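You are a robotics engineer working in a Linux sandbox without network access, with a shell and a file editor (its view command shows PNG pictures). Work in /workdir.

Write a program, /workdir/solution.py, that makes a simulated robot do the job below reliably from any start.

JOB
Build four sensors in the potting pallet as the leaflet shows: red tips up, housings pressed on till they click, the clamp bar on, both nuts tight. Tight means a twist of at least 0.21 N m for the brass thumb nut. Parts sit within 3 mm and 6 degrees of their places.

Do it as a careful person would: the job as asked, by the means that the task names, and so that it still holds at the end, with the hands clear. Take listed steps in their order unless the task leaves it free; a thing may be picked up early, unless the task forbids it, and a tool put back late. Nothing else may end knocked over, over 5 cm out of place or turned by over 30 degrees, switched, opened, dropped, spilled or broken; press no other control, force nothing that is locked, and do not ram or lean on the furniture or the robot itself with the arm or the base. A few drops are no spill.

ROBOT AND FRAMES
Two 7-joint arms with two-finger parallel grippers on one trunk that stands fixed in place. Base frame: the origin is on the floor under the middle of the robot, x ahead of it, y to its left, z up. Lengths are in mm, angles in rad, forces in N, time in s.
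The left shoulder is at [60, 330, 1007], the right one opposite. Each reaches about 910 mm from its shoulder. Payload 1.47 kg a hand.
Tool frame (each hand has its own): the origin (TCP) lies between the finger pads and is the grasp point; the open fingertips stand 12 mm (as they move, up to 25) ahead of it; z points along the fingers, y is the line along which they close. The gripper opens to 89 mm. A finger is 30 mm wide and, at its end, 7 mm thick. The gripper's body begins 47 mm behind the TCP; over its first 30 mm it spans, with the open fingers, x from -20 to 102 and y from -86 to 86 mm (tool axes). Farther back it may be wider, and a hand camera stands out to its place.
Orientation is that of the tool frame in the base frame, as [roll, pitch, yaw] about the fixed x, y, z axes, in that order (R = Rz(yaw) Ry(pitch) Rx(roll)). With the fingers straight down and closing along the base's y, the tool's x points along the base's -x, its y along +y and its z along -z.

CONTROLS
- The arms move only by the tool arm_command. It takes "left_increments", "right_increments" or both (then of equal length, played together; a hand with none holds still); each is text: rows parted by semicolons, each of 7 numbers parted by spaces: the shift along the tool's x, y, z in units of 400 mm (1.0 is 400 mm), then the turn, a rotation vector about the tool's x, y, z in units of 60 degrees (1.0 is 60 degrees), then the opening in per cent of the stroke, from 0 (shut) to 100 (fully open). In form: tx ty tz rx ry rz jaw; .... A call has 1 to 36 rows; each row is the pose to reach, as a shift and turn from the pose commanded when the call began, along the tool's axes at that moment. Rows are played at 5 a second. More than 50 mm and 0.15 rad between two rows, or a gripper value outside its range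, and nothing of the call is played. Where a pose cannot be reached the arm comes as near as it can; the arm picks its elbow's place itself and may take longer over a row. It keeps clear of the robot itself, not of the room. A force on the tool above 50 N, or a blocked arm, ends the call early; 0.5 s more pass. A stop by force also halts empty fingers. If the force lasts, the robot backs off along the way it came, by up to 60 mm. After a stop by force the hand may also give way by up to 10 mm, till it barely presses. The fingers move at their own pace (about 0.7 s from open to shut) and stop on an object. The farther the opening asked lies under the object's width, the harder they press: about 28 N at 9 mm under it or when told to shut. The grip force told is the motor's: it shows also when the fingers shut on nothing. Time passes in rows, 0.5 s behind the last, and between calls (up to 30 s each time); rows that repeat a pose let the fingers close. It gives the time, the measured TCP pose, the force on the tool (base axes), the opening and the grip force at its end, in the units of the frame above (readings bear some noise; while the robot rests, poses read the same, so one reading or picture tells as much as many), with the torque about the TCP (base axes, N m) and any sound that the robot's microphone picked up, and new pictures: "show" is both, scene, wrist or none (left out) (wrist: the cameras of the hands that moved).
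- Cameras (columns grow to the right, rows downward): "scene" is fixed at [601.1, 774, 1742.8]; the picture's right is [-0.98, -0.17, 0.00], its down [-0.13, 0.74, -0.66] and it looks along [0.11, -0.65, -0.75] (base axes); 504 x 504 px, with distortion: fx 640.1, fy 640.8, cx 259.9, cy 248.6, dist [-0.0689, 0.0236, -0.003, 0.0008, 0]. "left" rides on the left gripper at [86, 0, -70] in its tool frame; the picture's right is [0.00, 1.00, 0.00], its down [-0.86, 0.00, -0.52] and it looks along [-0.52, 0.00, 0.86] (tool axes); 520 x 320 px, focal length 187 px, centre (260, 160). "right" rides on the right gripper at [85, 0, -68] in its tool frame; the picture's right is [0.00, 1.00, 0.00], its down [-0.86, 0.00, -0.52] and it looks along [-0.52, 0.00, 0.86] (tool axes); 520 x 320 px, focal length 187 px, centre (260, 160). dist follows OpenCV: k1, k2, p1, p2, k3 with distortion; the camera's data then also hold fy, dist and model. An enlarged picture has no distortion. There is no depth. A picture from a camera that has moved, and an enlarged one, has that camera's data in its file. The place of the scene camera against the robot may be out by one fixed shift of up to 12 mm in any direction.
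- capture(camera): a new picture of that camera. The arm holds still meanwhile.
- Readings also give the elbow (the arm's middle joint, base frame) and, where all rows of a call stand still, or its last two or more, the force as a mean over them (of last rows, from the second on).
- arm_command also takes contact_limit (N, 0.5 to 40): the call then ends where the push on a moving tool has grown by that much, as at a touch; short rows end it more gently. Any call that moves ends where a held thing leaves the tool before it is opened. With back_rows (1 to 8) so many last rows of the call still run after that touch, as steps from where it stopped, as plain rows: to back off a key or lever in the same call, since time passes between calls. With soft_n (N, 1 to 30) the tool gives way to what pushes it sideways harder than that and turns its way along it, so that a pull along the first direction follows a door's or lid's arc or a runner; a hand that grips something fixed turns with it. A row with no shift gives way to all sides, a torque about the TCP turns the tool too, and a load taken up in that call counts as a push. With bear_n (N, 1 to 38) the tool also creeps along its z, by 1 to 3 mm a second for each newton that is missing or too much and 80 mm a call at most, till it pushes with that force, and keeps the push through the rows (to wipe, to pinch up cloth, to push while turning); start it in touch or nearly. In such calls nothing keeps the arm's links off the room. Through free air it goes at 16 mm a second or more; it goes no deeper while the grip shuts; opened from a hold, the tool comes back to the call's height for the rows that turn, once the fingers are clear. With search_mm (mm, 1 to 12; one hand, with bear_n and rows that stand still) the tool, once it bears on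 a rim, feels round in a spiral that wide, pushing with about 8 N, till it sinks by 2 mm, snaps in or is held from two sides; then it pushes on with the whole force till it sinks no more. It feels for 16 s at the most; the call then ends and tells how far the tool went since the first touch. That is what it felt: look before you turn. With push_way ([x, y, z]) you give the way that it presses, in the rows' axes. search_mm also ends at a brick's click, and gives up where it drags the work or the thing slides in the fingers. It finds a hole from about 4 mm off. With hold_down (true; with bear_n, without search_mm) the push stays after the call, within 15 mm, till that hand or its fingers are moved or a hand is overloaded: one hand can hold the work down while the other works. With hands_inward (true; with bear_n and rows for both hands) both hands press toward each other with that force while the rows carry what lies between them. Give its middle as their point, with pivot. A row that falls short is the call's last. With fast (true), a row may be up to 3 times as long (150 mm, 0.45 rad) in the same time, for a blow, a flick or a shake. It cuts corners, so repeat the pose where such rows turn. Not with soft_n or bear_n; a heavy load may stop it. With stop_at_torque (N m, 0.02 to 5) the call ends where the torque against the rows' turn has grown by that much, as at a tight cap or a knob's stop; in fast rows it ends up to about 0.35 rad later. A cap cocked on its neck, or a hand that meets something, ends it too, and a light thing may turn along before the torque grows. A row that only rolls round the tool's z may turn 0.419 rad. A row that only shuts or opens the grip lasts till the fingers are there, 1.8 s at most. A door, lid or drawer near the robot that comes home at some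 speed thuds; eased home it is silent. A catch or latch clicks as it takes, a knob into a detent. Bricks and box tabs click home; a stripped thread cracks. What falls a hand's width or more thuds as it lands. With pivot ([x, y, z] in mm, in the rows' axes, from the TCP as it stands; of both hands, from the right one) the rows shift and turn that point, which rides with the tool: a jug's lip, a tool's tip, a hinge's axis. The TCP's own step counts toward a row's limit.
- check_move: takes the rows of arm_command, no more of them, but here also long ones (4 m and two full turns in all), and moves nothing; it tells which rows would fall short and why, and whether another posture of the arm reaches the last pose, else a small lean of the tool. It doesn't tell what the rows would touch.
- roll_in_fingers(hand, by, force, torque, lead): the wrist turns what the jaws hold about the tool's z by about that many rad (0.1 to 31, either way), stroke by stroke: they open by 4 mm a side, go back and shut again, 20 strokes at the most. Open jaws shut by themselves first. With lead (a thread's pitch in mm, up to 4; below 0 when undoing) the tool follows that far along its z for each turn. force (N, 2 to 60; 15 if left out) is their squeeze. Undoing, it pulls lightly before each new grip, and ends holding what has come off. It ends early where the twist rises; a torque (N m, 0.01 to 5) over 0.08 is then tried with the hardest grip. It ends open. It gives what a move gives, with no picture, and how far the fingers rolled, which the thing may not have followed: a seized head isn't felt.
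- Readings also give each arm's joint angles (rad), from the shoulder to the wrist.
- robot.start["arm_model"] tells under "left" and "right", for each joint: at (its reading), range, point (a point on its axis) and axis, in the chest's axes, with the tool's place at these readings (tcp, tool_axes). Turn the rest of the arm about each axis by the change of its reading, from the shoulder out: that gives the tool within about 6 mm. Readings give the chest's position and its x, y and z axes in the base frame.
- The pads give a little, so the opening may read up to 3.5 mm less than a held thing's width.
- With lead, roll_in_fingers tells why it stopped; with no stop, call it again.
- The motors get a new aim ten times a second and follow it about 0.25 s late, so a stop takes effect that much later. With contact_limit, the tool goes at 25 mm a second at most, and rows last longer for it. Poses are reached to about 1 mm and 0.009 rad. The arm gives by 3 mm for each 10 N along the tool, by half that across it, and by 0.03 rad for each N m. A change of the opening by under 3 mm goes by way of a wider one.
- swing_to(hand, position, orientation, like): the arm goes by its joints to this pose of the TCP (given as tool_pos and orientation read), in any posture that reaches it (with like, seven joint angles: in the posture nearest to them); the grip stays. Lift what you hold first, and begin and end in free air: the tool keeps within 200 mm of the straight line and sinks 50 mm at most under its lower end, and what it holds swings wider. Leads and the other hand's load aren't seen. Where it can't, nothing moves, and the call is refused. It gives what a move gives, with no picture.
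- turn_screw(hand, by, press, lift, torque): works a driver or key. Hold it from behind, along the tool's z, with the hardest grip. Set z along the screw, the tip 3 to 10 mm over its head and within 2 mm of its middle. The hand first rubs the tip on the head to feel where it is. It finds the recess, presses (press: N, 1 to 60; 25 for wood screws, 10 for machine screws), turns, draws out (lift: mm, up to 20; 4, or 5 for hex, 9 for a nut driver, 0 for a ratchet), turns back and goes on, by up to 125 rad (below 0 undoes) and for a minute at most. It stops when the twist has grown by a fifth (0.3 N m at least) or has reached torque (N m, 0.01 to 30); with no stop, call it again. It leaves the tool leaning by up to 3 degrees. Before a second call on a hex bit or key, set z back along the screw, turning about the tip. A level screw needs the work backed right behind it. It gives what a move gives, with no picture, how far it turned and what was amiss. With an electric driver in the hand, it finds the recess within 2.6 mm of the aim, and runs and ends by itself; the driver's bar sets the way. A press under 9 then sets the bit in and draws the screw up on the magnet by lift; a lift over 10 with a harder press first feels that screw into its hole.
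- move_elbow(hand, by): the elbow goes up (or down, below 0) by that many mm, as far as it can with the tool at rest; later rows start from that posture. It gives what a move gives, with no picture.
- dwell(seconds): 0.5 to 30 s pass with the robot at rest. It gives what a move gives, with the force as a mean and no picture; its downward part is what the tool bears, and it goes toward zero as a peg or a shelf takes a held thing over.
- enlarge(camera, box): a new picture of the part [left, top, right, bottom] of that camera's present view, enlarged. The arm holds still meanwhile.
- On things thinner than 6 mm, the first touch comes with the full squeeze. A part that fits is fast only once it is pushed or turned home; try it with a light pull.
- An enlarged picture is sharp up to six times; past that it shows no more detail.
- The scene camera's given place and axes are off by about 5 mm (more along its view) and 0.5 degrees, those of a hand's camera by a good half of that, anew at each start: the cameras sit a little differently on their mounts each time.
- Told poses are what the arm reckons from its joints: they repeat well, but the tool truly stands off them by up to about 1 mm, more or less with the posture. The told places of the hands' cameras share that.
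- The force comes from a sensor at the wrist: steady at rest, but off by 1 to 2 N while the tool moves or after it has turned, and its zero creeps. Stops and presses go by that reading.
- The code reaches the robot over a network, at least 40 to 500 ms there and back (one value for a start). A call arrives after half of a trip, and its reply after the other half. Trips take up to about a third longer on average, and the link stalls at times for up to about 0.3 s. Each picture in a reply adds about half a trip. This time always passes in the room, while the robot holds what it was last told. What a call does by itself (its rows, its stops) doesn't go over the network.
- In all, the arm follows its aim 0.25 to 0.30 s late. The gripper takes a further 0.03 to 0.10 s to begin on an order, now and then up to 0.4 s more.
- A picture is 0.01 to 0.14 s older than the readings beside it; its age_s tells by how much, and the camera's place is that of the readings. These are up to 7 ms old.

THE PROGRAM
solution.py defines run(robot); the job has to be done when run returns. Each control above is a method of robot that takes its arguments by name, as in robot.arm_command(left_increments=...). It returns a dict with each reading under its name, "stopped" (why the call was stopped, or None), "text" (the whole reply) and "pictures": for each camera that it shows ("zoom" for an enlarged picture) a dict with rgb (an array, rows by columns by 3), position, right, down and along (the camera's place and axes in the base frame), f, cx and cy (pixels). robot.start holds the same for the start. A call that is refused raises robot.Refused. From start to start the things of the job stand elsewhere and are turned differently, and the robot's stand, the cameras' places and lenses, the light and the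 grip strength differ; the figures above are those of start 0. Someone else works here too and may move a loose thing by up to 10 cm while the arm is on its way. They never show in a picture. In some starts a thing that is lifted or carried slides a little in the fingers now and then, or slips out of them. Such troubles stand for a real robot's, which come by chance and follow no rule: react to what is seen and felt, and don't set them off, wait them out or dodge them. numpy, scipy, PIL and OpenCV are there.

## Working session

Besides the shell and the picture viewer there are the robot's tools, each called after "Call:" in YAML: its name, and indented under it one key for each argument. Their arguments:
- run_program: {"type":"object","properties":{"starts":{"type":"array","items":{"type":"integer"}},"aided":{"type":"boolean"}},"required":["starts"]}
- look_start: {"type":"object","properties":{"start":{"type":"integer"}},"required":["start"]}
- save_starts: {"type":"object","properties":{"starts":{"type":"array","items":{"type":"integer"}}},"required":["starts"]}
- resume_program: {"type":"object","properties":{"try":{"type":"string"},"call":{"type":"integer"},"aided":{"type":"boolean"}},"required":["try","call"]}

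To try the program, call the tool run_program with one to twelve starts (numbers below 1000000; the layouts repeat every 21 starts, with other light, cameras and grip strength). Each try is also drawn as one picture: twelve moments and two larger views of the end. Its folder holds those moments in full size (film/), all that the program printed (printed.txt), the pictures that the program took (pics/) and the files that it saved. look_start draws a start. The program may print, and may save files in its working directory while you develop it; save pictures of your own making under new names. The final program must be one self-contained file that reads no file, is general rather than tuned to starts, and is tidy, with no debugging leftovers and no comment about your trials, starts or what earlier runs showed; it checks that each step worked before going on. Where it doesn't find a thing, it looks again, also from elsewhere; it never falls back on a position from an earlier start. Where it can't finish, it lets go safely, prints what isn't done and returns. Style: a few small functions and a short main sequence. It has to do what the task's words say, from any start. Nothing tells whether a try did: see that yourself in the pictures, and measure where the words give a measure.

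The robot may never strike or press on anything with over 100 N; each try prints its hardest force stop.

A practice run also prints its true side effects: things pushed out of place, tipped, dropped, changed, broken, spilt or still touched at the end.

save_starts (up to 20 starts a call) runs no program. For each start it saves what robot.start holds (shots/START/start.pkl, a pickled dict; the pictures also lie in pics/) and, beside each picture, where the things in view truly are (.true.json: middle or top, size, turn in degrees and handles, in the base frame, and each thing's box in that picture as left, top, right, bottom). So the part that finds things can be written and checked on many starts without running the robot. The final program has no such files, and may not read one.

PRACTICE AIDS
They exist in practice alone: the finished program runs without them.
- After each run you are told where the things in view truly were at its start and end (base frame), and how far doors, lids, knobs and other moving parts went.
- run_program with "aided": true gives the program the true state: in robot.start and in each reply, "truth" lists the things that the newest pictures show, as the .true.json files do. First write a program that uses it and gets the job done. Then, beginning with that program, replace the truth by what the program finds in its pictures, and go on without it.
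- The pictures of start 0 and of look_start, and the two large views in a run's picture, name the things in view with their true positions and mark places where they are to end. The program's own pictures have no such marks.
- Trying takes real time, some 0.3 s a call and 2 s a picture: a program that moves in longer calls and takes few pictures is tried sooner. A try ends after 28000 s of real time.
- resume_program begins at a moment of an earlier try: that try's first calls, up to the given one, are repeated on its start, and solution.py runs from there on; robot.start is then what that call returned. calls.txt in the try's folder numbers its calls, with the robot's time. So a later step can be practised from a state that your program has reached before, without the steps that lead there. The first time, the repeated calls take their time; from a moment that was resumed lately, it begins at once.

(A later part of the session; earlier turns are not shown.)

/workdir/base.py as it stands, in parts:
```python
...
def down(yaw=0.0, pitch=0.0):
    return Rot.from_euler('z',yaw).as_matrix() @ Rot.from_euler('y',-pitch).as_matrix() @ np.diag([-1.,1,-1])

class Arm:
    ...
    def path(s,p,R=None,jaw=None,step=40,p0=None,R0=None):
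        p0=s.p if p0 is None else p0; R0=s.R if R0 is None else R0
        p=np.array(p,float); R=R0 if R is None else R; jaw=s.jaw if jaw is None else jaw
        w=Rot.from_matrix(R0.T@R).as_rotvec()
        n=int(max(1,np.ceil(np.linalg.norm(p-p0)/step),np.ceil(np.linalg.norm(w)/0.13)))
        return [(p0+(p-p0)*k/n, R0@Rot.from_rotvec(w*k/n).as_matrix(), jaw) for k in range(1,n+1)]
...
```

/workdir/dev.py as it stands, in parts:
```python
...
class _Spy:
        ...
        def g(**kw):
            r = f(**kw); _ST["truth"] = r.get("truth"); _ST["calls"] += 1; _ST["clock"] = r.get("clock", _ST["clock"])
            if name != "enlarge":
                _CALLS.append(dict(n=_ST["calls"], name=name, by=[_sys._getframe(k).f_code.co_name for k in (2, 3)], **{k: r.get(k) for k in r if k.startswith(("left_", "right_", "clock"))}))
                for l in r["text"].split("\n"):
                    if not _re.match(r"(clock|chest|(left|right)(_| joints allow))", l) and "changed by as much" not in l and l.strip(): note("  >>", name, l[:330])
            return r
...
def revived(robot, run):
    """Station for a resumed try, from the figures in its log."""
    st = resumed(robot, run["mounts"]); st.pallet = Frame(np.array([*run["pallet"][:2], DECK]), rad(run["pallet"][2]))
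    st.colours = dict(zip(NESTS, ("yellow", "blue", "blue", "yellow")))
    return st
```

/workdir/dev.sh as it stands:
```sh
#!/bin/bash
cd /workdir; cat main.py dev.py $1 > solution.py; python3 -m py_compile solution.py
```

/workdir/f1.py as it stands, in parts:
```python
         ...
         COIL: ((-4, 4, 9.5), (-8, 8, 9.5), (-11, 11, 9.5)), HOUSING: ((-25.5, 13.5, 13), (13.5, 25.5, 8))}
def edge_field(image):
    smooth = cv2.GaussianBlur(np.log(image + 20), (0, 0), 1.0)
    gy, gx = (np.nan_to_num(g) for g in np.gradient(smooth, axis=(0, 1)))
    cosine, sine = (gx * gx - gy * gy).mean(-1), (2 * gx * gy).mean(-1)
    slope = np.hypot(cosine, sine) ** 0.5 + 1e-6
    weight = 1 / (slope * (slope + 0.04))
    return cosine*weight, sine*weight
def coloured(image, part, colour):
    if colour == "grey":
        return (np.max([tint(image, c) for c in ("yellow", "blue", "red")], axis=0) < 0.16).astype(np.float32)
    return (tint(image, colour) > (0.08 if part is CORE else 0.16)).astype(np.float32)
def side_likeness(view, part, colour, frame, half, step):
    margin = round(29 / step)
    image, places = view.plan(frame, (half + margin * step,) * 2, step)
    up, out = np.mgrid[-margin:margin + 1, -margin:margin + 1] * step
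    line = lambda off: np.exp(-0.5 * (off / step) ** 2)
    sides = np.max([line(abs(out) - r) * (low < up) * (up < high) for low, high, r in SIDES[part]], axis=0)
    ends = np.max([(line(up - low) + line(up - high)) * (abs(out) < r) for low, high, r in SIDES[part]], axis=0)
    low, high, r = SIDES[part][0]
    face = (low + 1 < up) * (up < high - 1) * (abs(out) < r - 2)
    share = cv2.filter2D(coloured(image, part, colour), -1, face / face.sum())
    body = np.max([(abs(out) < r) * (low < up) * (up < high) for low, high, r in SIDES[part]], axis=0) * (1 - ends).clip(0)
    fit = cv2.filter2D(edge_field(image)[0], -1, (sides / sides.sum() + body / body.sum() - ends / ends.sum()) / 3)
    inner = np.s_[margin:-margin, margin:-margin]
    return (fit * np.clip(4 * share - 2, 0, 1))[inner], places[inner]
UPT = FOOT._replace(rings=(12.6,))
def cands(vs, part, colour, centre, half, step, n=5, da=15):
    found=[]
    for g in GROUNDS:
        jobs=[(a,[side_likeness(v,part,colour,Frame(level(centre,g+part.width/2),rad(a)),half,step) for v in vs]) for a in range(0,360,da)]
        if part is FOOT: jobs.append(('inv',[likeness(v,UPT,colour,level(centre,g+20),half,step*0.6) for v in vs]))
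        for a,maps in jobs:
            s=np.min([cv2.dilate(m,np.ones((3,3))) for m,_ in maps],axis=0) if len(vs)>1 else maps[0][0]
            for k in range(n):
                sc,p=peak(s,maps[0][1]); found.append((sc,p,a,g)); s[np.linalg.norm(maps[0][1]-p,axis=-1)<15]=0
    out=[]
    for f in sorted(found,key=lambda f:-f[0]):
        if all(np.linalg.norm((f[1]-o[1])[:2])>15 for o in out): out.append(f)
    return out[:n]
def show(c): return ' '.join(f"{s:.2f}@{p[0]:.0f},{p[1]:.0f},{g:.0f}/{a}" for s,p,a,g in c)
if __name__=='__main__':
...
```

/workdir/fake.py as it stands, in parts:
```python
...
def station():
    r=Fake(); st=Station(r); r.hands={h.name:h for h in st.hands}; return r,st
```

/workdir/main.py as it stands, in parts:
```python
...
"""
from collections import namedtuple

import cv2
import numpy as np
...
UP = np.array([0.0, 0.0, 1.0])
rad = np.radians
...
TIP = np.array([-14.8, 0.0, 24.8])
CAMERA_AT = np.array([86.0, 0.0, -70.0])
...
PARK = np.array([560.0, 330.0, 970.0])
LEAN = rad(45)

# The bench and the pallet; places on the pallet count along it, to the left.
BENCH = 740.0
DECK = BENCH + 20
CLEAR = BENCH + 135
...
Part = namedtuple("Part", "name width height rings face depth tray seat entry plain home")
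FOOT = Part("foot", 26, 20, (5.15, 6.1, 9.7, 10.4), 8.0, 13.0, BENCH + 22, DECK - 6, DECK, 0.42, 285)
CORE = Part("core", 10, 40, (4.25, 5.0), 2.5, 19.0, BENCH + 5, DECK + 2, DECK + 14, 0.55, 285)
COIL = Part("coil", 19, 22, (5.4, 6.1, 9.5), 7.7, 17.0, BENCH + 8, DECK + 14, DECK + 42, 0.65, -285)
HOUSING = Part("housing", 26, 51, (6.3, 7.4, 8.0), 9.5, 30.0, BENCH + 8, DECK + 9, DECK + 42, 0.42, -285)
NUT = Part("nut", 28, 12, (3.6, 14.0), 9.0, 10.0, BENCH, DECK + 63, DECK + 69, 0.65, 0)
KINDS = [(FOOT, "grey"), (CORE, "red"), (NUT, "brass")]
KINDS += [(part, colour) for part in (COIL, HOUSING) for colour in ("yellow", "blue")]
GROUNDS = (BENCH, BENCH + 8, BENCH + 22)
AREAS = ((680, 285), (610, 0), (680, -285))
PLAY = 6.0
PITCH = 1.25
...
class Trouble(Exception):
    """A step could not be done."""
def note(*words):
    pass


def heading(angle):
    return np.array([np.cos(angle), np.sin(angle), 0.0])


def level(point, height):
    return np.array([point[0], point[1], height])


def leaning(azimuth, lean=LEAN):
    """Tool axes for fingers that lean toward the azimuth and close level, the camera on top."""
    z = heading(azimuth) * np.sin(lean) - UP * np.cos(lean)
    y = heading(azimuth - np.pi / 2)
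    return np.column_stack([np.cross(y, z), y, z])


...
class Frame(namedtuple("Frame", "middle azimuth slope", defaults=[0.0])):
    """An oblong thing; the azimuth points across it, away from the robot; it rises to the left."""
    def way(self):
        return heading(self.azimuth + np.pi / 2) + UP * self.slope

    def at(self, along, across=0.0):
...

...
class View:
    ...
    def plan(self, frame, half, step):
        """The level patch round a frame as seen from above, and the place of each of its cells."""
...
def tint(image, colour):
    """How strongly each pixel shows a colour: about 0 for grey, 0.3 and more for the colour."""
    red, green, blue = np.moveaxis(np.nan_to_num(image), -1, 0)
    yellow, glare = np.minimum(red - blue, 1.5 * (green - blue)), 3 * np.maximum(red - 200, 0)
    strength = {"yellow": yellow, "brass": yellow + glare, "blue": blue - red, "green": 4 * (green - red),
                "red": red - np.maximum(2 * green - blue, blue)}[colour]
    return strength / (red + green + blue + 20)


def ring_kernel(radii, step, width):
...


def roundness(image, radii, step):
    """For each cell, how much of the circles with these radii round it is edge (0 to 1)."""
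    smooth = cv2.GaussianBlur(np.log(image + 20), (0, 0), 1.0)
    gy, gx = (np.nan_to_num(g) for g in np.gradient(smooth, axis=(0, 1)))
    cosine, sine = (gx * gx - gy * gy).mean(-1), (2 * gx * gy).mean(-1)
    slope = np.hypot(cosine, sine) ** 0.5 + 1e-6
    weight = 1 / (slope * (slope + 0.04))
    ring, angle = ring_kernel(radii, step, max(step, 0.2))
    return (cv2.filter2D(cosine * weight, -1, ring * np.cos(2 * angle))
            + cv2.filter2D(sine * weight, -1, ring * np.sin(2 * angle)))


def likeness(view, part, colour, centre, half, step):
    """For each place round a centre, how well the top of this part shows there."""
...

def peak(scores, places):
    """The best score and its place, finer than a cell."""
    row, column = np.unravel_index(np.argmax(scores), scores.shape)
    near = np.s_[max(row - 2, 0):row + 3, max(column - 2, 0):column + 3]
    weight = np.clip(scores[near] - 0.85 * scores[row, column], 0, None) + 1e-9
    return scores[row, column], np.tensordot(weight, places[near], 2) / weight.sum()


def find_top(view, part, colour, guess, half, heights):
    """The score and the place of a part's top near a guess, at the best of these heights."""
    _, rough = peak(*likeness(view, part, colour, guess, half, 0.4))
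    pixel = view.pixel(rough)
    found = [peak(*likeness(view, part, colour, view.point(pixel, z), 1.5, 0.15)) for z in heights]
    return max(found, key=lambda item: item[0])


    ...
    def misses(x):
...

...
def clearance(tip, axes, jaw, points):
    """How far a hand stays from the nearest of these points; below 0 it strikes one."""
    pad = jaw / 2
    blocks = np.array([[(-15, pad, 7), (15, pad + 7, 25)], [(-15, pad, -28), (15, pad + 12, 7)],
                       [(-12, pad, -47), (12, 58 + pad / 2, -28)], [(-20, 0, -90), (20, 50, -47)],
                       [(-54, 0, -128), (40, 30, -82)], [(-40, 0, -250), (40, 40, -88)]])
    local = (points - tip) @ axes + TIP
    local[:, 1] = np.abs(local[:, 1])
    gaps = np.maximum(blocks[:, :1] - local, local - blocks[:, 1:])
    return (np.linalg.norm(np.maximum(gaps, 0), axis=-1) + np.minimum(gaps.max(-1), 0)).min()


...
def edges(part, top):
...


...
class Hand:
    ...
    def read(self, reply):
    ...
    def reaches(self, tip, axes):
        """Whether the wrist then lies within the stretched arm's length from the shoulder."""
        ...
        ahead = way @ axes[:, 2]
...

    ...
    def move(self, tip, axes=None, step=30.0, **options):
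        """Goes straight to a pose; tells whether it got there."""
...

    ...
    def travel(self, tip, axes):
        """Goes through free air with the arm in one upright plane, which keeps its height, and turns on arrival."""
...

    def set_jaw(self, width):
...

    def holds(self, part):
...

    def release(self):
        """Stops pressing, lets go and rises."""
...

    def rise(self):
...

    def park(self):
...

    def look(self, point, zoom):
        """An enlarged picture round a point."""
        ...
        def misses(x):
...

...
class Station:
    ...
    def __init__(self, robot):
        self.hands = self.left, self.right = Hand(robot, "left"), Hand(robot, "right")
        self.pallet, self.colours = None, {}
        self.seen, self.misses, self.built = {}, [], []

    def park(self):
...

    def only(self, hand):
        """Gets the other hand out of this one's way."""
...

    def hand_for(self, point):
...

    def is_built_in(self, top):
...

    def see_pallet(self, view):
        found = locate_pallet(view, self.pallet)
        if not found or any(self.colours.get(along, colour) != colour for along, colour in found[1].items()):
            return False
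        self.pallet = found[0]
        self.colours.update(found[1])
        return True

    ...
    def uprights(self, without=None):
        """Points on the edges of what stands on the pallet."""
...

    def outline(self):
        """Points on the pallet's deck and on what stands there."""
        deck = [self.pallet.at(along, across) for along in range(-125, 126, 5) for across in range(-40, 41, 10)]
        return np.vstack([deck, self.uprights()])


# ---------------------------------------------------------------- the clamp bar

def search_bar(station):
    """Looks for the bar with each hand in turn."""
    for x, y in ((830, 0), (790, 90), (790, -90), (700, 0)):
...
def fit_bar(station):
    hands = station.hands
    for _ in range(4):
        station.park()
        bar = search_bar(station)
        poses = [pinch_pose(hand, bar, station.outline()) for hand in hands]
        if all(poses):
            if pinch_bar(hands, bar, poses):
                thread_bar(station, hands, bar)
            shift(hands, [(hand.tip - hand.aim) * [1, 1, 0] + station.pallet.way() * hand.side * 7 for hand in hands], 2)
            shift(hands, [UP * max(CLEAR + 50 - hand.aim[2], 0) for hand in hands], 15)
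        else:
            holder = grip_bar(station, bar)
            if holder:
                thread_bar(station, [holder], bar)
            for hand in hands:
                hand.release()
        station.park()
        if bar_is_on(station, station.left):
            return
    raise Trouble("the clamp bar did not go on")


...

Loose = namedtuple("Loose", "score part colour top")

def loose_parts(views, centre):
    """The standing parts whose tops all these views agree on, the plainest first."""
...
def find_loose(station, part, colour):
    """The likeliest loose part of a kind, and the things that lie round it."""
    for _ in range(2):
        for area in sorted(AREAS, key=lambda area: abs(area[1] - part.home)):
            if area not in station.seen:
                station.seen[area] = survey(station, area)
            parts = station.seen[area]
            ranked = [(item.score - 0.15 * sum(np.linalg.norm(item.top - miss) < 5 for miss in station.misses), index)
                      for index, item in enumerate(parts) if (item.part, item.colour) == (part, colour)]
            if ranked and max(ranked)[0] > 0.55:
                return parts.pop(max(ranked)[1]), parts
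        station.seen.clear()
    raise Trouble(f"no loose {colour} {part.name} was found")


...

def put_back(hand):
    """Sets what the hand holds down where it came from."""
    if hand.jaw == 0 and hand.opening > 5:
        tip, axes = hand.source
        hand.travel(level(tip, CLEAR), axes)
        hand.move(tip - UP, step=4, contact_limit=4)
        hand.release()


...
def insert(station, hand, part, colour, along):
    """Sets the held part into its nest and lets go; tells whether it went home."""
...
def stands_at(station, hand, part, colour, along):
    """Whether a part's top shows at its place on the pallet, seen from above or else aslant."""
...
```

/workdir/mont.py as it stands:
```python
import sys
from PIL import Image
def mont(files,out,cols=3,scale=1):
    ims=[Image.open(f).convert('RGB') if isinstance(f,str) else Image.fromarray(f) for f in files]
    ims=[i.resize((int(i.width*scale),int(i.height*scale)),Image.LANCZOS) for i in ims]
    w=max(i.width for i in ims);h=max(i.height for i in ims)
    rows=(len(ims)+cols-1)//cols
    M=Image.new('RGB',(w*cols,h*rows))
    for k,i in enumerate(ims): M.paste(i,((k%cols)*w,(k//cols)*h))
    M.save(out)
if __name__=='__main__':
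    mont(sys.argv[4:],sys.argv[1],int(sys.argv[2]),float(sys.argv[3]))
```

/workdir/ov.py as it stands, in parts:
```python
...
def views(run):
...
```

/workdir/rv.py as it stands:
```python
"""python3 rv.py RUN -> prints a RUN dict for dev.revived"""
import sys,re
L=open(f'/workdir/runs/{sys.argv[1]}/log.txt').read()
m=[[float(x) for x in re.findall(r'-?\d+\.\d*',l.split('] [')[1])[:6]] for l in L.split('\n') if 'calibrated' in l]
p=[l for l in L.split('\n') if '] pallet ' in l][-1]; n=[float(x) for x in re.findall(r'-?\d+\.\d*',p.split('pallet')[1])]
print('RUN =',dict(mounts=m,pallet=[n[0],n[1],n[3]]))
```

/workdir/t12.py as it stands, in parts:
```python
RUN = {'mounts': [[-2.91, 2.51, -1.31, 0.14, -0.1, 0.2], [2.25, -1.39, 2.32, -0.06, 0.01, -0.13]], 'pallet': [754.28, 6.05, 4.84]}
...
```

```bash
cd /workdir && cat > f4.py <<'E'
from f1 import *
import re
def pallet_of(r):
    L=open(f'runs/{r}/log.txt').read();p=[l for l in L.split('\n') if '] pallet ' in l][-1]; n=[float(x) for x in re.findall(r'-?\d+\.\d*',p.split('pallet')[1])]
    return Frame(np.array([n[0],n[1],DECK]),rad(n[3]))
def rough(vs,part,colour,centre,known,pallet,step=2.0,da=20,g=748):
    found=[]
    jobs=[(a,[side_likeness(v,part,colour,Frame(level(centre,g+part.width/2),rad(a)),200,step) for v in vs]) for a in range(0,360,da)]
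    if part is FOOT: jobs+=[('inv',[likeness(v,UPT,colour,level(centre,gg+20),200,1.0) for v in vs]) for gg in GROUNDS]
    for a,maps in jobs:
        s=np.min([cv2.dilate(m,np.ones((3,3))) for m,_ in maps],axis=0);P=maps[0][1]
        for k in known: s[np.linalg.norm((P-k.top)[...,:2],axis=-1)<16]=0
        s[(abs((P-pallet.middle)@pallet.way())<130)&(abs((P-pallet.middle)@heading(pallet.azimuth))<42)]*=0.4
        for k in range(4):
            sc,p=peak(s,P); found.append((sc,p,a,g)); s[np.linalg.norm(P-p,axis=-1)<20]=0
    return found
def uniq(found,n):
    out=[]
    for f in sorted(found,key=lambda f:-f[0]):
        if all(np.linalg.norm((f[1]-o[1])[:2])>20 for o in out): out.append(f)
    return out[:n]
CASES=(('024_start1',(26,28,30),((FOOT,'grey',609,104),(CORE,'red',627,184),(COIL,'blue',620,-67),(HOUSING,'yellow',791,-174))),
 ('024_start4',(26,28,30),((CORE,'red',562,44),(COIL,'blue',704,-50))),
 ('024_start12',(26,28,30),((FOOT,'grey',595,111),(COIL,'blue',609,-47),(CORE,'red',605,12))),
 ('023_start14',(31,33,35),((FOOT,'grey',701,196),)))
if __name__=='__main__':
  for r,I,L in CASES:
    V=views(r);pal=pallet_of(r)
    known=[k for i in I for k in loose_parts(V[i:i+2],V[i].e['point']-[15,0,0]) if k.score>0.8]
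    for part,colour,x,y in L:
        t=time.time();F=[f for i in I for f in rough(V[i:i+2],part,colour,V[i].e['point']-[15,0,0],known,pal)]
        U=uniq(F,30);rank=[k for k,f in enumerate(U) if np.hypot(f[1][0]-x,f[1][1]-y)<16]
        print(r,part.name,(x,y),'rank',rank,show([U[k] for k in rank]),'|',show(U[:5]),round(time.time()-t,1))
E
python3 f4.py
```

```text
024_start1 foot (609, 104) rank [0] 0.55@611,108,748/inv | 0.55@611,108,748/inv 0.28@630,180,748/inv 0.27@710,188,748/inv 0.26@726,384,748/inv 0.26@698,-259,748/60 6.2
024_start1 core (627, 184) rank [0] 0.34@629,187,748/220 | 0.34@629,187,748/220 0.13@668,293,748/340 0.11@723,370,748/340 0.11@643,259,748/320 0.10@612,163,748/60 3.7
024_start1 coil (620, -67) rank [1] 0.07@615,-65,748/200 | 0.14@626,-83,748/40 0.07@615,-65,748/200 0.05@724,43,748/240 0.05@726,-7,748/120 0.04@781,43,748/120 3.5
024_start1 housing (791, -174) rank [0, 1] 0.31@788,-179,748/60 0.10@794,-159,748/60 | 0.31@788,-179,748/60 0.10@794,-159,748/60 0.09@778,-196,748/280 0.09@708,-200,748/60 0.08@615,89,748/60 3.7
024_start4 core (562, 44) rank [0] 0.41@564,43,748/160 | 0.41@564,43,748/160 0.11@612,247,748/100 0.10@538,53,748/340 0.08@620,204,748/140 0.08@621,367,748/220 3.8
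024_start4 coil (704, -50) rank [0] 0.16@700,-49,748/60 | 0.16@700,-49,748/60 0.15@782,-333,748/80 0.13@779,-285,748/80 0.10@727,-18,748/100 0.10@724,26,748/100 4.0
024_start12 foot (595, 111) rank [2] 0.31@590,111,748/inv | 0.38@679,332,748/inv 0.34@653,-259,748/inv 0.31@590,111,748/inv 0.28@665,-195,748/inv 0.26@702,352,748/inv 6.8
024_start12 coil (609, -47) rank [0] 0.14@607,-48,748/260 | 0.14@607,-48,748/260 0.07@761,36,748/80 0.07@618,-293,748/60 0.06@705,-12,748/260 0.05@703,32,748/120 3.5
024_start12 core (605, 12) rank [0] 0.34@605,13,748/320 | 0.34@605,13,748/320 0.09@607,292,748/340 0.09@631,-2,748/160 0.08@634,180,748/140 0.08@605,333,748/0 3.5
023_start14 foot (701, 196) rank [0] 0.66@699,190,748/inv | 0.66@699,190,748/inv 0.26@640,-199,748/inv 0.25@633,196,748/inv 0.25@725,232,748/inv 0.24@639,-367,748/inv 9.1
```

```bash
cd /workdir && python3 - <<'E'
s=open('main.py').read()
def rep(a,b,n=1):
    global s
    assert s.count(a)==n,(s.count(a),a)
    s=s.replace(a,b)
rep("from collections import namedtuple\n","from collections import namedtuple\nfrom itertools import islice, product\n")
rep('''NUT = Part("nut", 28, 12, (3.6, 14.0), 9.0, 10.0, BENCH, DECK + 63, DECK + 69, 0.65, 0)
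''','''NUT = Part("nut", 28, 14, (4.1, 13.6), 9.0, 12.0, BENCH, DECK + 63, DECK + 69, 0.65, 0)
UPTURNED_FOOT = FOOT._replace(rings=(12.6,))
# Each stretch of a part's side as (from, to, radius), upward from its middle; the first shows its colour.
SIDES = {FOOT: ((-10, 4, 13), (4, 10, 10.2)), CORE: ((8, 20, 5), (-20, 8, 5)), NUT: ((-3, 7, 13.6), (-7, -3, 8)),
         COIL: ((-4, 4, 9.5), (-8, 8, 9.5), (-11, 11, 9.5)), HOUSING: ((-25.5, 13.5, 13), (13.5, 25.5, 8))}
''')
rep('''AREAS = ((680, 285), (610, 0), (680, -285))
''','''FRONT = (610, 0)
AREAS = ((680, 285), FRONT, (680, -285))
FAR_AREAS = ((830, 150), (830, -150), (660, 540), (660, -540))
''')
a=s.index('def roundness(');b=s.index('def peak(')
s=s[:a]+'''def edge_field(image):
    """The cosine and sine of twice the way across each edge, weighted by how plain the edge is (0 to 1)."""
    smooth = cv2.GaussianBlur(np.log(image + 20), (0, 0), 1.0)
    gy, gx = (np.nan_to_num(g) for g in np.gradient(smooth, axis=(0, 1)))
    cosine, sine = (gx * gx - gy * gy).mean(-1), (2 * gx * gy).mean(-1)
    slope = np.hypot(cosine, sine) ** 0.5 + 1e-6
    return np.array([cosine, sine]) / (slope * (slope + 0.04))


def colour_gate(image, colour, face):
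    """1 where a face of this shape shows the colour, 0 where it does not."""
    if colour == "grey":
        shown = np.max([tint(image, other) for other in ("yellow", "blue", "red")], axis=0) < 0.16
    else:
        shown = tint(image, colour) > (0.08 if colour == "red" else 0.16)
    return np.clip(4 * cv2.filter2D(shown.astype(np.float32), -1, face / face.sum()) - 2.4, 0, 1)


def likeness(view, part, colour, centre, half, step):
    """For each place round a centre, how well the top of this part shows there."""
    margin = round((max(*part.rings, part.face) + 2) / step)
    image, places = view.plan(Frame(centre, 0.0), (half + margin * step,) * 2, step)
    (cosine, sine), (ring, angle) = edge_field(image), ring_kernel(part.rings, step, max(step, 0.2))
    fit = cv2.filter2D(cosine, -1, ring * np.cos(2 * angle)) + cv2.filter2D(sine, -1, ring * np.sin(2 * angle))
    face, _ = ring_kernel([2, part.face], step, 1) if colour == "grey" else ring_kernel([part.face], step, 0.5)
    inner = np.s_[margin:-margin, margin:-margin]
    return (fit * colour_gate(image, colour, face))[inner], places[inner]


def side_likeness(view, part, colour, frame, half, step):
    """For each place round a frame, how well a part shows that lies there with its top toward the azimuth."""
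    margin = round(29 / step)
    image, places = view.plan(frame, (half + margin * step,) * 2, step)
    up, out = np.mgrid[-margin:margin + 1, -margin:margin + 1] * step
    low, high, radius = np.transpose(SIDES[part])[..., None, None]
    between, within = (low < up) & (up < high), abs(out) < radius
    lines = np.exp(-0.5 * (np.array([abs(out) - radius, up - low, up - high]) / step) ** 2)
    sides, ends = (lines[0] * between).max(0), (lines[1:] * within).max((0, 1))
    streaks = (between & within).any(0) * (1 - ends)
    fit = cv2.filter2D(edge_field(image)[0], -1, (sides / sides.sum() + streaks / streaks.sum() - ends / ends.sum()) / 3)
    face = (low[0] + 1 < up) & (up < high[0] - 1) & (abs(out) < radius[0] - 2)
    inner = np.s_[margin:-margin, margin:-margin]
    return (fit * colour_gate(image, colour, face))[inner], places[inner]


'''+s[b:]
rep('''def find_top(view''','''def shared_peaks(maps, floor):
    """The score and the place of each peak that all these maps show, the highest first."""
    scores, places = np.min([cv2.dilate(scores, np.ones((3, 3))) for scores, _ in maps], axis=0), maps[0][1]
    while scores.max() > floor:
        score, place = peak(scores, places)
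        yield score, place
        scores[np.linalg.norm(places - place, axis=-1) < 9] = 0


def find_clutter(views, centre):
    """Points at the height of a tray over all that is not bare bench."""
    plans = [view.plan(Frame(level(centre, GROUNDS[-1]), 0.0), (200, 200), 3.0) for view in views]
    return plans[0][1][np.max([np.where(np.isnan(image[..., 0]), 1, tint(image, "green")) for image, _ in plans], axis=0) < 0.15]


def find_top(view''')
rep('''                       [(-54, 0, -128), (40, 30, -82)], [(-40, 0, -250), (40, 40, -88)]])''',
'''                       [(-54, 0, -128), (40, 30, -82)], [(-40, 0, -250), (40, 40, -88)],
                       [(20, 0, -100), (102, 30, -55)]])''')
rep('''        self.seen, self.misses, self.built = {}, [], []
''','''        self.views, self.parts, self.misses, self.built = {}, [], [], []

    def forget(self):
        """Drops what was seen on the bench, so that it is looked at afresh."""
        self.views, self.parts = {}, []

    def missed(self, place):
        return sum(np.linalg.norm((place - miss)[:2]) < 5 for miss in self.misses)
''')
rep('''    def see_pallet(self, view):''','''    def is_on_pallet(self, place):
        way = place - self.pallet.middle
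        return abs(way @ self.pallet.way()) < 130 and abs(way @ heading(self.pallet.azimuth)) < 42

    def see_pallet(self, view):''')
rep('''        return np.vstack([deck, self.uprights()])
''','''        return np.vstack([deck, self.uprights()])

    def obstacles(self, item):
        """Points on the pallet and on the loose parts other than this one."""
        others = [other for other in self.parts if np.linalg.norm((other.top - item.top)[:2]) > 12]
        return np.vstack([self.outline()] + [edges(other.part, other.top) for other in others])
''')
a=s.index('Loose = namedtuple');b=s.index('def put_back(')
s=s[:a]+'''# top: where the part's top is, or would be if it stood there; way: where its top points.
Loose = namedtuple("Loose", "score part colour top way", defaults=[UP])


def apart(found, distance):
    """The best of these finds at each place, the best first."""
    kept = []
    for item in sorted(found, key=lambda item: -item.score):
        if all(np.linalg.norm((item.top - other.top)[:2]) > distance for other in kept):
            kept.append(item)
    return kept


def standing_parts(views, centre):
    """The parts whose tops all these views agree on."""
    for part, colour in KINDS:
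        for ground in sorted({part.tray, *GROUNDS}):
            maps = [likeness(view, part, colour, level(centre, ground + part.height), 200, 0.6) for view in views]
            plain = part.plain if ground == part.tray else part.plain / 0.78
            yield from (Loose(score / plain, part, colour, top) for score, top in shared_peaks(maps, plain / 2))


def fallen_parts(views, part, colour, centre, half, step):
    """The places where all these views show something like a part on its side or upside down."""
    for ground in (GROUNDS[0], GROUNDS[-1]):
        lying, standing = level(centre, ground + part.width / 2), level(centre, ground + part.height)
        guesses = [(heading(azimuth), side_likeness, part, Frame(lying, azimuth), step)
                   for azimuth in rad(np.arange(0, 360, 10 * step))]
        guesses += [(-UP, likeness, UPTURNED_FOOT, standing, step / 2)] if part is FOOT else []
        for way, match, shape, place, cell in guesses:
            maps = [match(view, shape, colour, place, half, cell) for view in views]
            for score, spot in islice(shared_peaks(maps, 0.05), 20):
                yield Loose(score, part, colour, level(spot, BENCH + part.height), way)


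def survey(station, area):
    """Looks at an area of the bench from its left and its right, unless that was done, and notes the parts in it."""
    if area not in station.views:
        centre = level(area, DECK)
        hand, views = station.hand_for(centre), []
        hand.set_jaw(89)
        for side in (-45, 45):
            eye = centre + [10, side, 330]
            axes = leaning(hand.bearing(eye), rad(45 if area[0] > 750 else 25))
            hand.travel(eye - axes @ (CAMERA_AT - TIP), axes)
            views.append(hand.look(centre + [15, 0, 0], 1.9))
        found = [item for item in standing_parts(views, centre) if not station.is_built_in(item.top)]
        station.views[area], station.parts = views, apart(station.parts + found, 12)
        note("survey", area, *[f"{i.part.name[:3]}{i.colour[0]}:{i.score:.2f}@{i.top[0]:.0f},{i.top[1]:.0f},{i.top[2] - i.part.height:.0f}" for i in apart(found, 12)])
    return station.views[area]


def hub_is_up(hand, top):
    """Feels with half-open fingers whether a nut's wheel lies under its hub."""
    hand.jaw = 20
    hand.move(top + UP * 12, step=15, contact_limit=8)
    hand.move(top - UP * 10, step=1.5, contact_limit=4)
    note("hub", hand.tip - top, hand.force)
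    below = hand.tip[2] < top[2] - 2
    hand.rise()
    return below


def examine(station, item):
    """Looks at a find from straight above; gives it as it stands or lies, or None, and the clutter round it."""
    _, part, colour, guess, expected = item
    hand = station.hand_for(guess)
    hand.travel(level(guess, CLEAR), leaning(hand.bearing(guess)))
    hand.set_jaw(89)
    view = hand.look(guess, 4)
    score, top = find_top(view, part, colour, guess, 18, [guess[2]])
    options = [Loose(score, part, colour, top), *fallen_parts([view], part, colour, guess, 18, 0.6)]
    item = max(options, key=lambda option: option.score + 0.08 * (option.way @ expected))
    note("examine", part.name, guess, expected, "->", item.score, item.top, item.way, "standing", score)
    if item.score < 0.25:
        return None, None
    if part is NUT and item.way[2] > 0 and hub_is_up(hand, item.top):
        item = item._replace(way=-UP)
    clutter = find_clutter([view], item.top)
    way = (clutter - item.top) * [1, 1, 0]
    along = np.clip(way @ item.way, -max(part.height - part.width, 0) / 2, max(part.height - part.width, 0) / 2)
    return item, clutter[np.linalg.norm(way - along[:, None] * item.way, axis=1) > part.width / 2 + 4]


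def find_fallen(station, part, colour):
    """A fallen part of a kind in the areas that were looked at, or None."""
    standing = [item._replace(score=9) for item in station.parts if item.score > 0.8]
    found = [item._replace(score=item.score * 0.6 ** (station.missed(item.top) + 2 * station.is_on_pallet(item.top)))
             for area, views in station.views.items() for item in fallen_parts(views, part, colour, area, 200, 2.0)]
    for item in apart(standing + found, 16)[len(standing):][:6]:
        note("fallen?", item.score, item.top, item.way)
        item, _ = examine(station, item._replace(way=0 * UP))
        if item:
            return item
    return None


def find_loose(station, part, colour):
    """The likeliest loose part of a kind; one that stands, if there is one."""
    for areas in (AREAS, AREAS + FAR_AREAS):
        for area in sorted(areas, key=lambda area: abs(area[1] - part.home)):
            survey(station, area)
            ranked = [(item.score - 0.15 * station.missed(item.top), index)
                      for index, item in enumerate(station.parts) if (item.part, item.colour) == (part, colour)]
            if ranked and max(ranked)[0] > 0.55:
                return station.parts.pop(max(ranked)[1])
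        item = find_fallen(station, part, colour)
        if item:
            return item
        station.forget()
    raise Trouble(f"no loose {colour} {part.name} was found")


def lift(hand, part):
    """Shuts the fingers on a part and lifts it; tells whether the hand has it."""
    hand.set_jaw(0)
    note("gripped", hand.opening, hand.tip, hand.force, hand.squeeze)
    if hand.holds(part):
        hand.source = hand.aim, hand.aim_axes
        hand.move(hand.aim + UP * 24, step=6)
    else:
        hand.set_jaw(max(part.width, hand.opening) + PLAY)
    hand.rise()
    return hand.jaw == 0 and hand.holds(part)


def low_grips(station, item, clutter):
    """The ways to take a fallen part, as (merit, hand, tip, axes, whether that grip can tip it toward upright)."""
    part, obstacles = item.part, station.obstacles(item)
    across = np.arctan2(item.way[1], item.way[0])
    azimuths = rad(np.arange(0, 360, 10)) if item.way[2] else (across, across + np.pi)
    for hand, azimuth, lean in product(station.hands, azimuths, (STEEP, rad(35))):
        tips = lean == STEEP and heading(azimuth) @ item.way < 0.5
        ahead = max(16 - (part.width if item.way[2] else part.height) / 2, 0) if tips else 0
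        tip, axes = level(item.top - heading(azimuth) * ahead, BENCH + 1), leaning(azimuth, lean)
        swerve = np.arccos(np.cos(azimuth - hand.bearing(tip)))
        if swerve < rad(100) and tip[1] * hand.side > -180 and hand.reaches(tip, axes):
            room = sum(min(clearance(tip, axes, part.width + 10, points), 3) for points in (obstacles, clutter))
            yield room + 5 * tips - 3 * swerve + tip[1] * hand.side / 100, hand, tip, axes, tips


def free_spot(station, hand, lean):
    """A pose before the pallet in which a part can be set down, with room to take it again from either side."""
    obstacles = np.vstack([find_clutter(station.views[FRONT], FRONT), station.outline()])
    options = []
    for x, y in product(range(560, 660, 15), range(-20, 150, 15)):
        tip = np.array([x, y * hand.side, BENCH + 1.0])
        azimuth = hand.bearing(tip) - rad(62) * hand.side
        if all(hand.reaches(tip + UP * z, leaning(azimuth, lean)) for z in (0, 140)):
            near = obstacles[np.linalg.norm(obstacles - tip, axis=1) < 160]
            poses = [(tip + UP * 17, leaning(azimuth, STEEP - np.pi / 2))]
            poses += [(tip, leaning(way, STEEP)) for way in (azimuth, azimuth + np.pi)]
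            room = sum(min(clearance(*pose, 36, near), 15) for pose in poses)
            options.append((room + min(np.linalg.norm((near - tip)[:, :2], axis=1).min(), 50), tip, azimuth))
    note("spot", *max(options, key=lambda option: option[0]))
    return max(options, key=lambda option: option[0])[1:]


def turn_over(station, item, clutter, tried):
    """Sets a fallen part down a quarter turn nearer to upright, or else handier; gives it as it should then lie."""
    survey(station, FRONT)
    grips = list(low_grips(station, item, clutter))
    if not grips:
        raise Trouble(f"a fallen {item.part.name} lies out of reach")
    _, hand, tip, axes, tips = max(grips, key=lambda grip: grip[0] - 5 * sum(abs(grip[3] - old).max() < 0.3 for old in tried))
    note("grip", _, hand.name, tip, np.degrees(Rotation.from_matrix(axes).as_euler("xyz")), tips)
    station.only(hand).travel(level(tip, CLEAR), axes)
    hand.jaw = item.part.width + 10
    hand.move(level(tip, BENCH + 70), step=15, contact_limit=8)
    hand.move(tip - UP * 4, step=3, contact_limit=4)
    note("touched", hand.tip - tip, hand.force, hand.joints)
    hand.move(level(hand.aim, hand.tip[2] + 1))
    if not lift(hand, item.part):
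        tried.append(axes)
        return item
    lean = np.arccos(-axes[2, 2])
    spot, azimuth = free_spot(station, hand, lean - tips * np.pi / 2)
    hand.travel(level(spot, CLEAR), leaning(hand.bearing(spot), lean))
    hand.face(leaning(azimuth, lean - tips * np.pi / 2))
    hand.move(level(spot, BENCH + 50), step=15, contact_limit=8)
    hand.move(spot - UP * 4, step=2, contact_limit=4)
    note("set down", hand.tip - spot, hand.force, hand.opening, hand.joints)
    spin, held = hand.aim_axes @ axes.T, level(item.top, BENCH + (item.part.height if item.way[2] else item.part.width) / 2) - tip
    hand.release()
    return item._replace(top=level(spot + spin @ held, BENCH + item.part.height), way=spin @ item.way)


def stand_up(station, item):
    """Turns a find over till it stands; gives it, or None, and the clutter round it."""
    tried = []
    for _ in range(8):
        item, clutter = examine(station, item)
        if not item or item.way[2] > 0:
            return item, clutter
        item = turn_over(station, item, clutter, tried)
    return None, None


def clearest_azimuth(hand, part, top, obstacles):
    tip, bearing = top - UP * part.depth, hand.bearing(top)

    def merit(azimuth):
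        room = clearance(tip, leaning(azimuth), part.width + PLAY, obstacles)
        return min(room, 5) - 4 * abs(azimuth - bearing) - 50 * (not hand.reaches(tip, leaning(azimuth)))

    return max(bearing + rad(np.arange(-50, 51, 5)), key=merit)


def pick(hand, part, colour, guess, obstacles):
    """Takes a standing part after a close look at it; tells whether the hand has it."""
    azimuth = clearest_azimuth(hand, part, guess, obstacles)
    hand.travel(level(guess, CLEAR), leaning(azimuth))
    hand.jaw = part.width + 22
    hand.move(level(guess, max(guess[2] + 35, CLEAR - 40)), contact_limit=8)
    score, top = find_top(hand.look(guess, 5), part, colour, guess, 14, [guess[2]])
    note("pick", part.name, colour, score, top, top - guess, np.degrees(azimuth - hand.bearing(guess)))
    if score > 0.25:
        hand.jaw = part.width + PLAY
        hand.move(level(top, hand.aim[2]))
        hand.move(top - UP * part.depth, step=5, contact_limit=6)
        if hand.tip[2] < top[2] - 0.5 * part.depth:
            return lift(hand, part)
    hand.rise()
    return False


def fetch(station, part, colour, hand=None):
    """Finds a loose part, stands it up if need be, and takes it; gives the hand that holds it."""
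    for _ in range(6):
        item = found = find_loose(station, part, colour)
        clutter = np.empty((0, 3))
        if found.top[2] == BENCH + part.height:
            item, clutter = stand_up(station, found)
        if item:
            taker = station.only(hand) if hand else station.hand_for(item.top)
            if pick(taker, part, colour, item.top, np.vstack([station.obstacles(item), clutter])):
                return taker
        note("MISSED")
        station.misses.append(found.top)
        station.forget()
    raise Trouble(f"a {colour} {part.name} could not be picked up")


'''+s[b:]
rep("LEAN = rad(45)\n","LEAN = rad(45)\nSTEEP = rad(55)\n")
s=s.replace("station.seen.clear()","station.forget()")
rep('''    for _ in range(4):
        hand = fetch(station, part, colour)
        if insert(station, hand, part, colour, along) and stands_at(station, hand, part, colour, along):
            station.built.append((part, along))
            return
        note("AGAIN")
        station.forget()
''','''    hand = None
    for _ in range(4):
        top = level(station.pallet.at(along), part.seat + part.height)
        if not (hand and pick(hand, part, colour, top, station.uprights(along))):  # it may have slipped into its nest
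            hand = fetch(station, part, colour)
        if insert(station, hand, part, colour, along) and stands_at(station, hand, part, colour, along):
            station.built.append((part, along))
            return
        note("AGAIN")
        station.forget()
''')
rep("if found.top[2] == BENCH + part.height:","if found.top[2] < BENCH + part.height + 1:")
open('main.py','w').write(s)
E
python3 -m py_compile main.py; cat > f5.py <<'E'
from ov import *
import main_v5 as old, glob, os
# nut scores, old against new constants; green thresholds
for r in sorted(os.path.basename(p) for p in glob.glob('runs/02[13]_*'))+['017_start0','017_start5']:
    V=views(r); out=[]
    for i,v in enumerate(V):
        p=v.e['point'];by=v.e['by']
        if i<60 or by not in('pick','hover','stands_at'): continue
        if by=='pick' and abs(p[2]-752)<.1: out.append(('p',old.find_top(v,old.NUT,'brass',p,14,[752])[0],find_top(v,NUT,'brass',level(p,754),14,[754])[0]))
        if by=='stands_at' and abs(p[2]-835)<.1: out.append(('s',old.find_top(v,old.NUT,'brass',p,4,[835])[0],find_top(v,NUT,'brass',level(p,837),4,[837])[0]))
        if by=='hover' and abs(v.opening-28)<1:
            a=old.find_top(v,old.NUT,'brass',p,12,p[2]+np.arange(-12,9.1));b=find_top(v,NUT,'brass',p+UP*2,12,p[2]+2+np.arange(-12,9.1))
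            out.append((f'h({a[1][2]-v.tip[2]:.0f},{b[1][2]-v.tip[2]:.0f},{np.linalg.norm((a[1]-b[1])[:2]):.1f})',a[0],b[0]))
    v=[v for v in V if v.e['by']=='survey'][0];g=cv2.GaussianBlur(tint(v.picture['rgb'].astype(np.float32),'green'),(0,0),1)
    print(r,' '.join(f'{k}:{a:.2f}/{b:.2f}' for k,a,b in out),'| green',np.percentile(g[g>.12],[3,50]),np.percentile(g[(g<.12)&(v.picture['rgb'].min(-1)>110)],[50,97]))
E
python3 f5.py
```

```text
Traceback (most recent call last):
  File "/workdir/f5.py", line 11, in <module>
    if by=='hover' and abs(v.opening-28)<1:
                           ^^^^^^^^^
AttributeError: 'View' object has no attribute 'opening'
```

```bash
cd /workdir && sed -i "s/abs(v.opening-28)/abs(v.e['opening']-28)/" f5.py && python3 f5.py
```

```text
021_start10  | green [0.19 0.3 ] [-0.01  0.01]
021_start6  | green [0.15 0.25] [-0.06  0.07]
021_start7  | green [0.2  0.34] [0.04 0.07]
021_start8 p:0.38/0.69 h(7,10,0.1):0.58/0.67 p:0.49/0.78 h(7,12,0.2):0.43/0.53 | green [0.15 0.22] [-0.09 -0.05]
021_start9 p:0.51/0.71 h(7,11,0.1):0.55/0.65 p:0.57/0.78 h(7,11,0.0):0.62/0.66 | green [0.2  0.29] [-0.03  0.01]
023_start11 p:0.42/0.68 s:0.52/0.66 p:0.55/0.80 h(8,11,0.0):0.49/0.62 s:0.55/0.64 | green [0.22 0.29] [-0.01  0.02]
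023_start12 p:0.54/0.75 p:0.54/0.75 h(7,10,0.1):0.60/0.67 s:0.62/0.74 | green [0.22 0.33] [0.02 0.05]
023_start13 p:0.48/0.72 h(8,12,0.0):0.52/0.63 s:0.52/0.68 p:0.56/0.81 | green [0.17 0.26] [-0.05 -0.02]
023_start14  | green [0.18 0.26] [-0.05 -0.01]
023_start15 p:0.51/0.76 h(8,11,0.2):0.61/0.65 s:0.58/0.71 p:0.39/0.72 h(7,11,0.2):0.47/0.61 s:0.46/0.58 | green [0.14 0.22] [-0.08 -0.03]
023_start16 p:0.48/0.75 h(7,11,0.0):0.53/0.63 p:0.47/0.73 h(7,11,0.1):0.50/0.61 p:0.47/0.75 h(7,11,0.1):0.48/0.61 p:0.47/0.75 h(7,11,0.1):0.54/0.62 | green [0.19 0.29] [-0.01  0.03]
023_start19 p:0.42/0.67 h(8,11,0.2):0.61/0.65 s:0.54/0.69 p:0.55/0.80 h(7,11,0.2):0.53/0.68 s:0.54/0.64 | green [0.18 0.25] [-0.05 -0.02]
017_start0 p:0.43/0.72 h(7,11,0.1):0.57/0.68 p:0.62/0.80 p:0.57/0.76 h(2,10,0.8):0.48/0.69 | green [0.19 0.26] [-0.04 -0.  ]
017_start5 p:0.56/0.74 h(7,11,0.1):0.55/0.64 p:0.49/0.78 h(7,11,0.0):0.56/0.67 | green [0.21 0.3 ] [0.01 0.05]
```

```bash
cd /workdir && python3 - <<'E'
s=open('main.py').read()
a=s.index('    return plans[0][1][np.max([np.where');b=s.index('def find_top(')
s=s[:a]+'''    green = np.fmax.reduce([tint(image, "green") + 0 * image[..., 0] for image, _ in plans])  # nan where unseen
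    return plans[0][1][cv2.medianBlur((green < 0.12).astype(np.uint8), 3) > 0]


'''+s[b:]
open('main.py','w').write(s)
E
grep -h -A2 "in hand nut" runs/023_*/log.txt | grep lowered | cut -c1-80; cat > f6.py <<'E'
from ov import *
ims=[]
for r,I in (('024_start1',[28,29]),('024_start12',[28,29]),('024_start4',[28,29]),('024_start4',[35]),('024_start12',[36]),('023_start14',[33,34])):
    V=views(r);vs=[V[i] for i in I];c=vs[0].e['point']
    C=find_clutter(vs,c);im,P=vs[0].plan(Frame(level(c,762),0.),(200,200),1.2);im=np.nan_to_num(im).astype(np.uint8).copy()
    for p in C: im[int(round((p[0]-P[0,0,0])/1.2))%len(im),int(round((p[1]-P[0,0,1])/1.2))%len(im)]=(255,0,255)
    ims.append(im[::-1,::-1])
mont(ims,'/tmp/m.png',3,1)
E
python3 f6.py
```

```text
[500 t1020 v95] lowered -2.94 [ 0.2  0.  -0.2] False
[566 t1247 v100] lowered -1.89 [-1.5  0.6  0.8] False
[607 t1146 v111] lowered -3.90 [ 0.  -0.4  0.5] False
[486 t962 v92] lowered -2.31 [ 0.5 -0.4  0.5] False
[498 t829 v92] lowered -2.72 [-0.4  0.1 -0.5] False
[564 t1032 v97] lowered -3.00 [-0.1  0.5  0.7] False
[492 t959 v92] lowered -1.60 [0.5 0.1 0.4] False
[558 t1179 v97] lowered -2.90 [0.3 0.2 0.2] False
```

View /tmp/m.png

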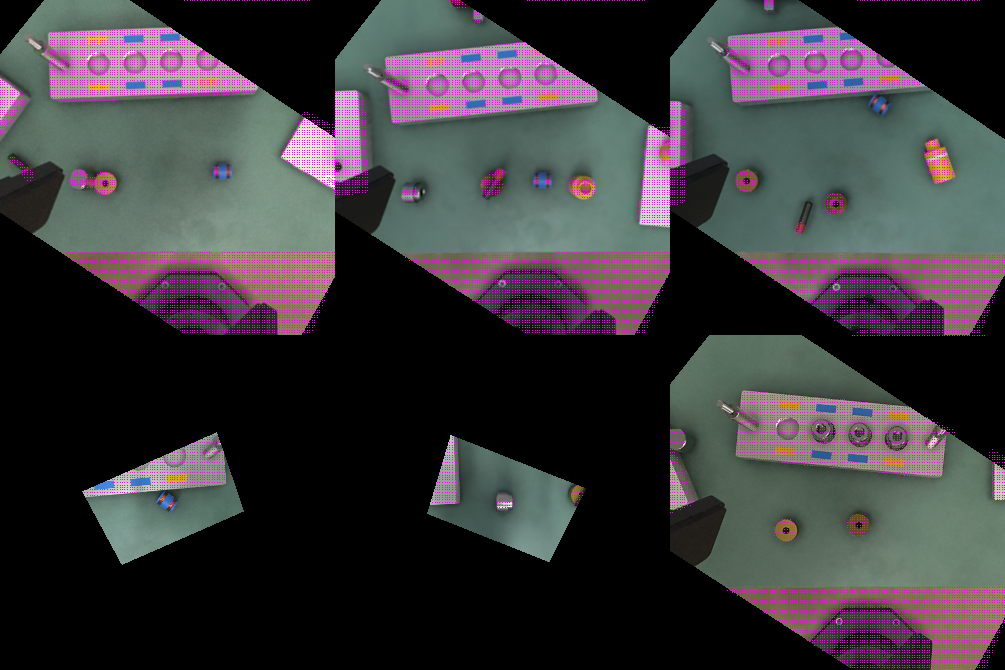

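```bash
cd /workdir && python3 - <<'E'
s=open('main.py').read()
def rep(a,b,n=1):
    global s
    assert s.count(a)==n,(s.count(a),a)
    s=s.replace(a,b)
rep('''    strength = {"yellow": yellow, "brass": yellow + glare, "blue": blue - red, "green": 4 * (green - red),
                "red": red - np.maximum(2 * green - blue, blue)}[colour]''','''    strength = {"yellow": yellow, "brass": yellow + glare, "blue": blue - red,
                "green": 4 * (green - red - np.maximum(blue - green, 0)),
                "red": red - np.maximum(2 * green - blue, blue)}[colour]''')
rep("def free_spot(station, hand, lean):","def free_spot(station, hand, item, lean):")
rep("FRONT), station.outline()])","FRONT), station.obstacles(item)])")
rep("free_spot(station, hand, lean - tips","free_spot(station, hand, item, lean - tips")
open('main.py','w').write(s)
E
python3 f5.py | cut -d'|' -f2 | tr '\n' ' '
for r in 024_start4 024_start1 024_start12; do python3 rv.py $r; tail -3 runs/$r/calls.txt | cut -c1-100; done
(python3 rv.py 024_start4; cat <<'E'
def fallen(st, part, colour):
    note("STEP", part.name)
    st.forget()
    for area in AREAS: survey(st, area)
    item = find_fallen(st, part, colour)
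    if item: item, _ = stand_up(st, item)
    print(part.name, item and (item.top, item.way))
def trial(robot):
    st = revived(robot, RUN)
    fallen(st, CORE, "red"); fallen(st, HOUSING, "yellow"); fallen(st, COIL, "blue")
    st.forget(); survey(st, FRONT)
    for item in [i for i in st.parts if i.part is NUT]:
        note("STEP nut"); item, _ = stand_up(st, item); print("nut", item and (item.top, item.way))
    st.park()
E
) > t13.py; ./dev.sh t13.py
```

```text
 green [0.19 0.3 ] [-0.01  0.01]  green [0.15 0.25] [-0.06  0.07]  green [0.23 0.34] [0.02 0.05]  green [0.15 0.22] [-0.09 -0.05]  green [0.2  0.29] [-0.03  0.01]  green [0.22 0.29] [-0.01  0.02]  green [0.22 0.33] [0.02 0.05]  green [0.17 0.26] [-0.05 -0.02]  green [0.18 0.26] [-0.05 -0.01]  green [0.14 0.22] [-0.08 -0.04]  green [0.19 0.29] [-0.01  0.03]  green [0.18 0.25] [-0.05 -0.02]  green [0.19 0.26] [-0.04 -0.  ]  green [0.22 0.3 ] [-0.01  0.04] RUN = {'mounts': [[-2.91, 2.51, -1.31, 0.14, -0.1, 0.2], [2.25, -1.39, 2.32, -0.06, 0.01, -0.13]], 'pallet': [754.28, 6.05, 4.84]}
227 411.0 s enlarge
228 413.0 s arm_command
229 416.0 s swing_to
RUN = {'mounts': [[0.24, -1.51, -1.77, -0.45, -0.14, 0.22], [1.14, -1.09, -0.2, 0.27, 0.12, 0.46]], 'pallet': [752.6, 16.85, 2.28]}
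234 422.5 s arm_command
235 422.6 s enlarge
236 425.2 s swing_to
RUN = {'mounts': [[-0.75, -0.08, 3.07, 0.65, -0.4, -1.39], [-0.75, 3.37, -0.44, 0.47, 0.37, -0.48]], 'pallet': [732.95, 12.85, 6.26]}
229 466.4 s arm_command
230 466.6 s enlarge
231 468.9 s swing_to
```

Call:
resume_program:
  try: "024_start4"
  call: 229
  aided: true

```text
start 4: the program ran to its end; ended at 559 s after 67 calls; force stops 0; side effects: pot foot2 on the floor; picture: runs/026_start4/film.png
truly, at the start (base frame, mm): potting pallet middle [754.0, 6.0, 784.0], turned -85.0 degrees; sensor foot middle [674.0, 350.0, 772.0], turned -91.0 degrees; red-tipped core middle [616.0, 351.0, 765.0], turned -91.0 degrees; yellow coil middle [706.0, -286.0, 759.0], turned -87.0 degrees; sensor foot middle [673.0, 306.0, 772.0], turned -91.0 degrees; red-tipped core middle [615.0, 307.0, 765.0], turned -91.0 degrees; blue coil middle [704.0, -242.0, 759.0], turned -87.0 degrees; sensor foot middle [672.0, 262.0, 772.0], turned -91.0 degrees; red-tipped core middle [614.0, 263.0, 765.0], turned -91.0 degrees; blue coil middle [711.0, -374.0, 759.0], turned -87.0 degrees; sensor foot middle [671.0, 218.0, 772.0], turned -91.0 degrees; red-tipped core middle [613.0, 219.0, 765.0], turned -91.0 degrees; yellow coil middle [709.0, -330.0, 759.0], turned -87.0 degrees; clamp bar middle [850.0, 0.0, 756.0], turned -90.0 degrees; yellow sensor housing middle [769.0, -371.0, 773.0], turned -87.0 degrees; blue sensor housing middle [767.0, -327.0, 773.0], turned -87.0 degrees
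truly, at the end (base frame, mm): potting pallet middle [754.0, 6.0, 784.0], turned -85.0 degrees; sensor foot middle [668.0, 350.0, 772.0], turned -97.0 degrees; red-tipped core middle [616.0, 351.0, 765.0], turned -91.0 degrees; yellow coil middle [699.0, -286.0, 759.0], turned -113.0 degrees; sensor foot middle [673.0, 306.0, 772.0], turned -91.0 degrees; red-tipped core middle [605.0, 52.0, 760.0], turned -178.0 degrees; blue coil middle [704.0, -50.0, 749.0], turned -35.0 degrees; red-tipped core middle [614.0, 263.0, 765.0], turned -91.0 degrees; blue coil middle [711.0, -374.0, 759.0], turned -87.0 degrees; sensor foot middle [671.0, 218.0, 772.0], turned -91.0 degrees; red-tipped core middle [613.0, 219.0, 765.0], turned -91.0 degrees; yellow coil middle [709.0, -330.0, 759.0], turned -87.0 degrees; clamp bar middle [850.0, 0.0, 756.0], turned -90.0 degrees; yellow sensor housing middle [769.0, -371.0, 773.0], turned -87.0 degrees; blue sensor housing middle [767.0, -327.0, 773.0], turned -87.0 degrees; blue sensor housing middle [764.0, -283.0, 773.0], turned -87.0 degrees
core (array([605.08,  52.01, 780.  ]), array([0., 0., 1.]))
)).min()
           ~~~~~~~~~~~~~~~~~~~~~~~~~~~~~~~~~~~~~~~~~~~~~~~~~~~~~~~~~~~~~~~~~~~~~~~~~~~~~~~~^^
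    return umr_minimum(a, axis, None, out, keepdims, initial, where)
ValueError: zero-size array to reduction operation minimum which has no identity
```

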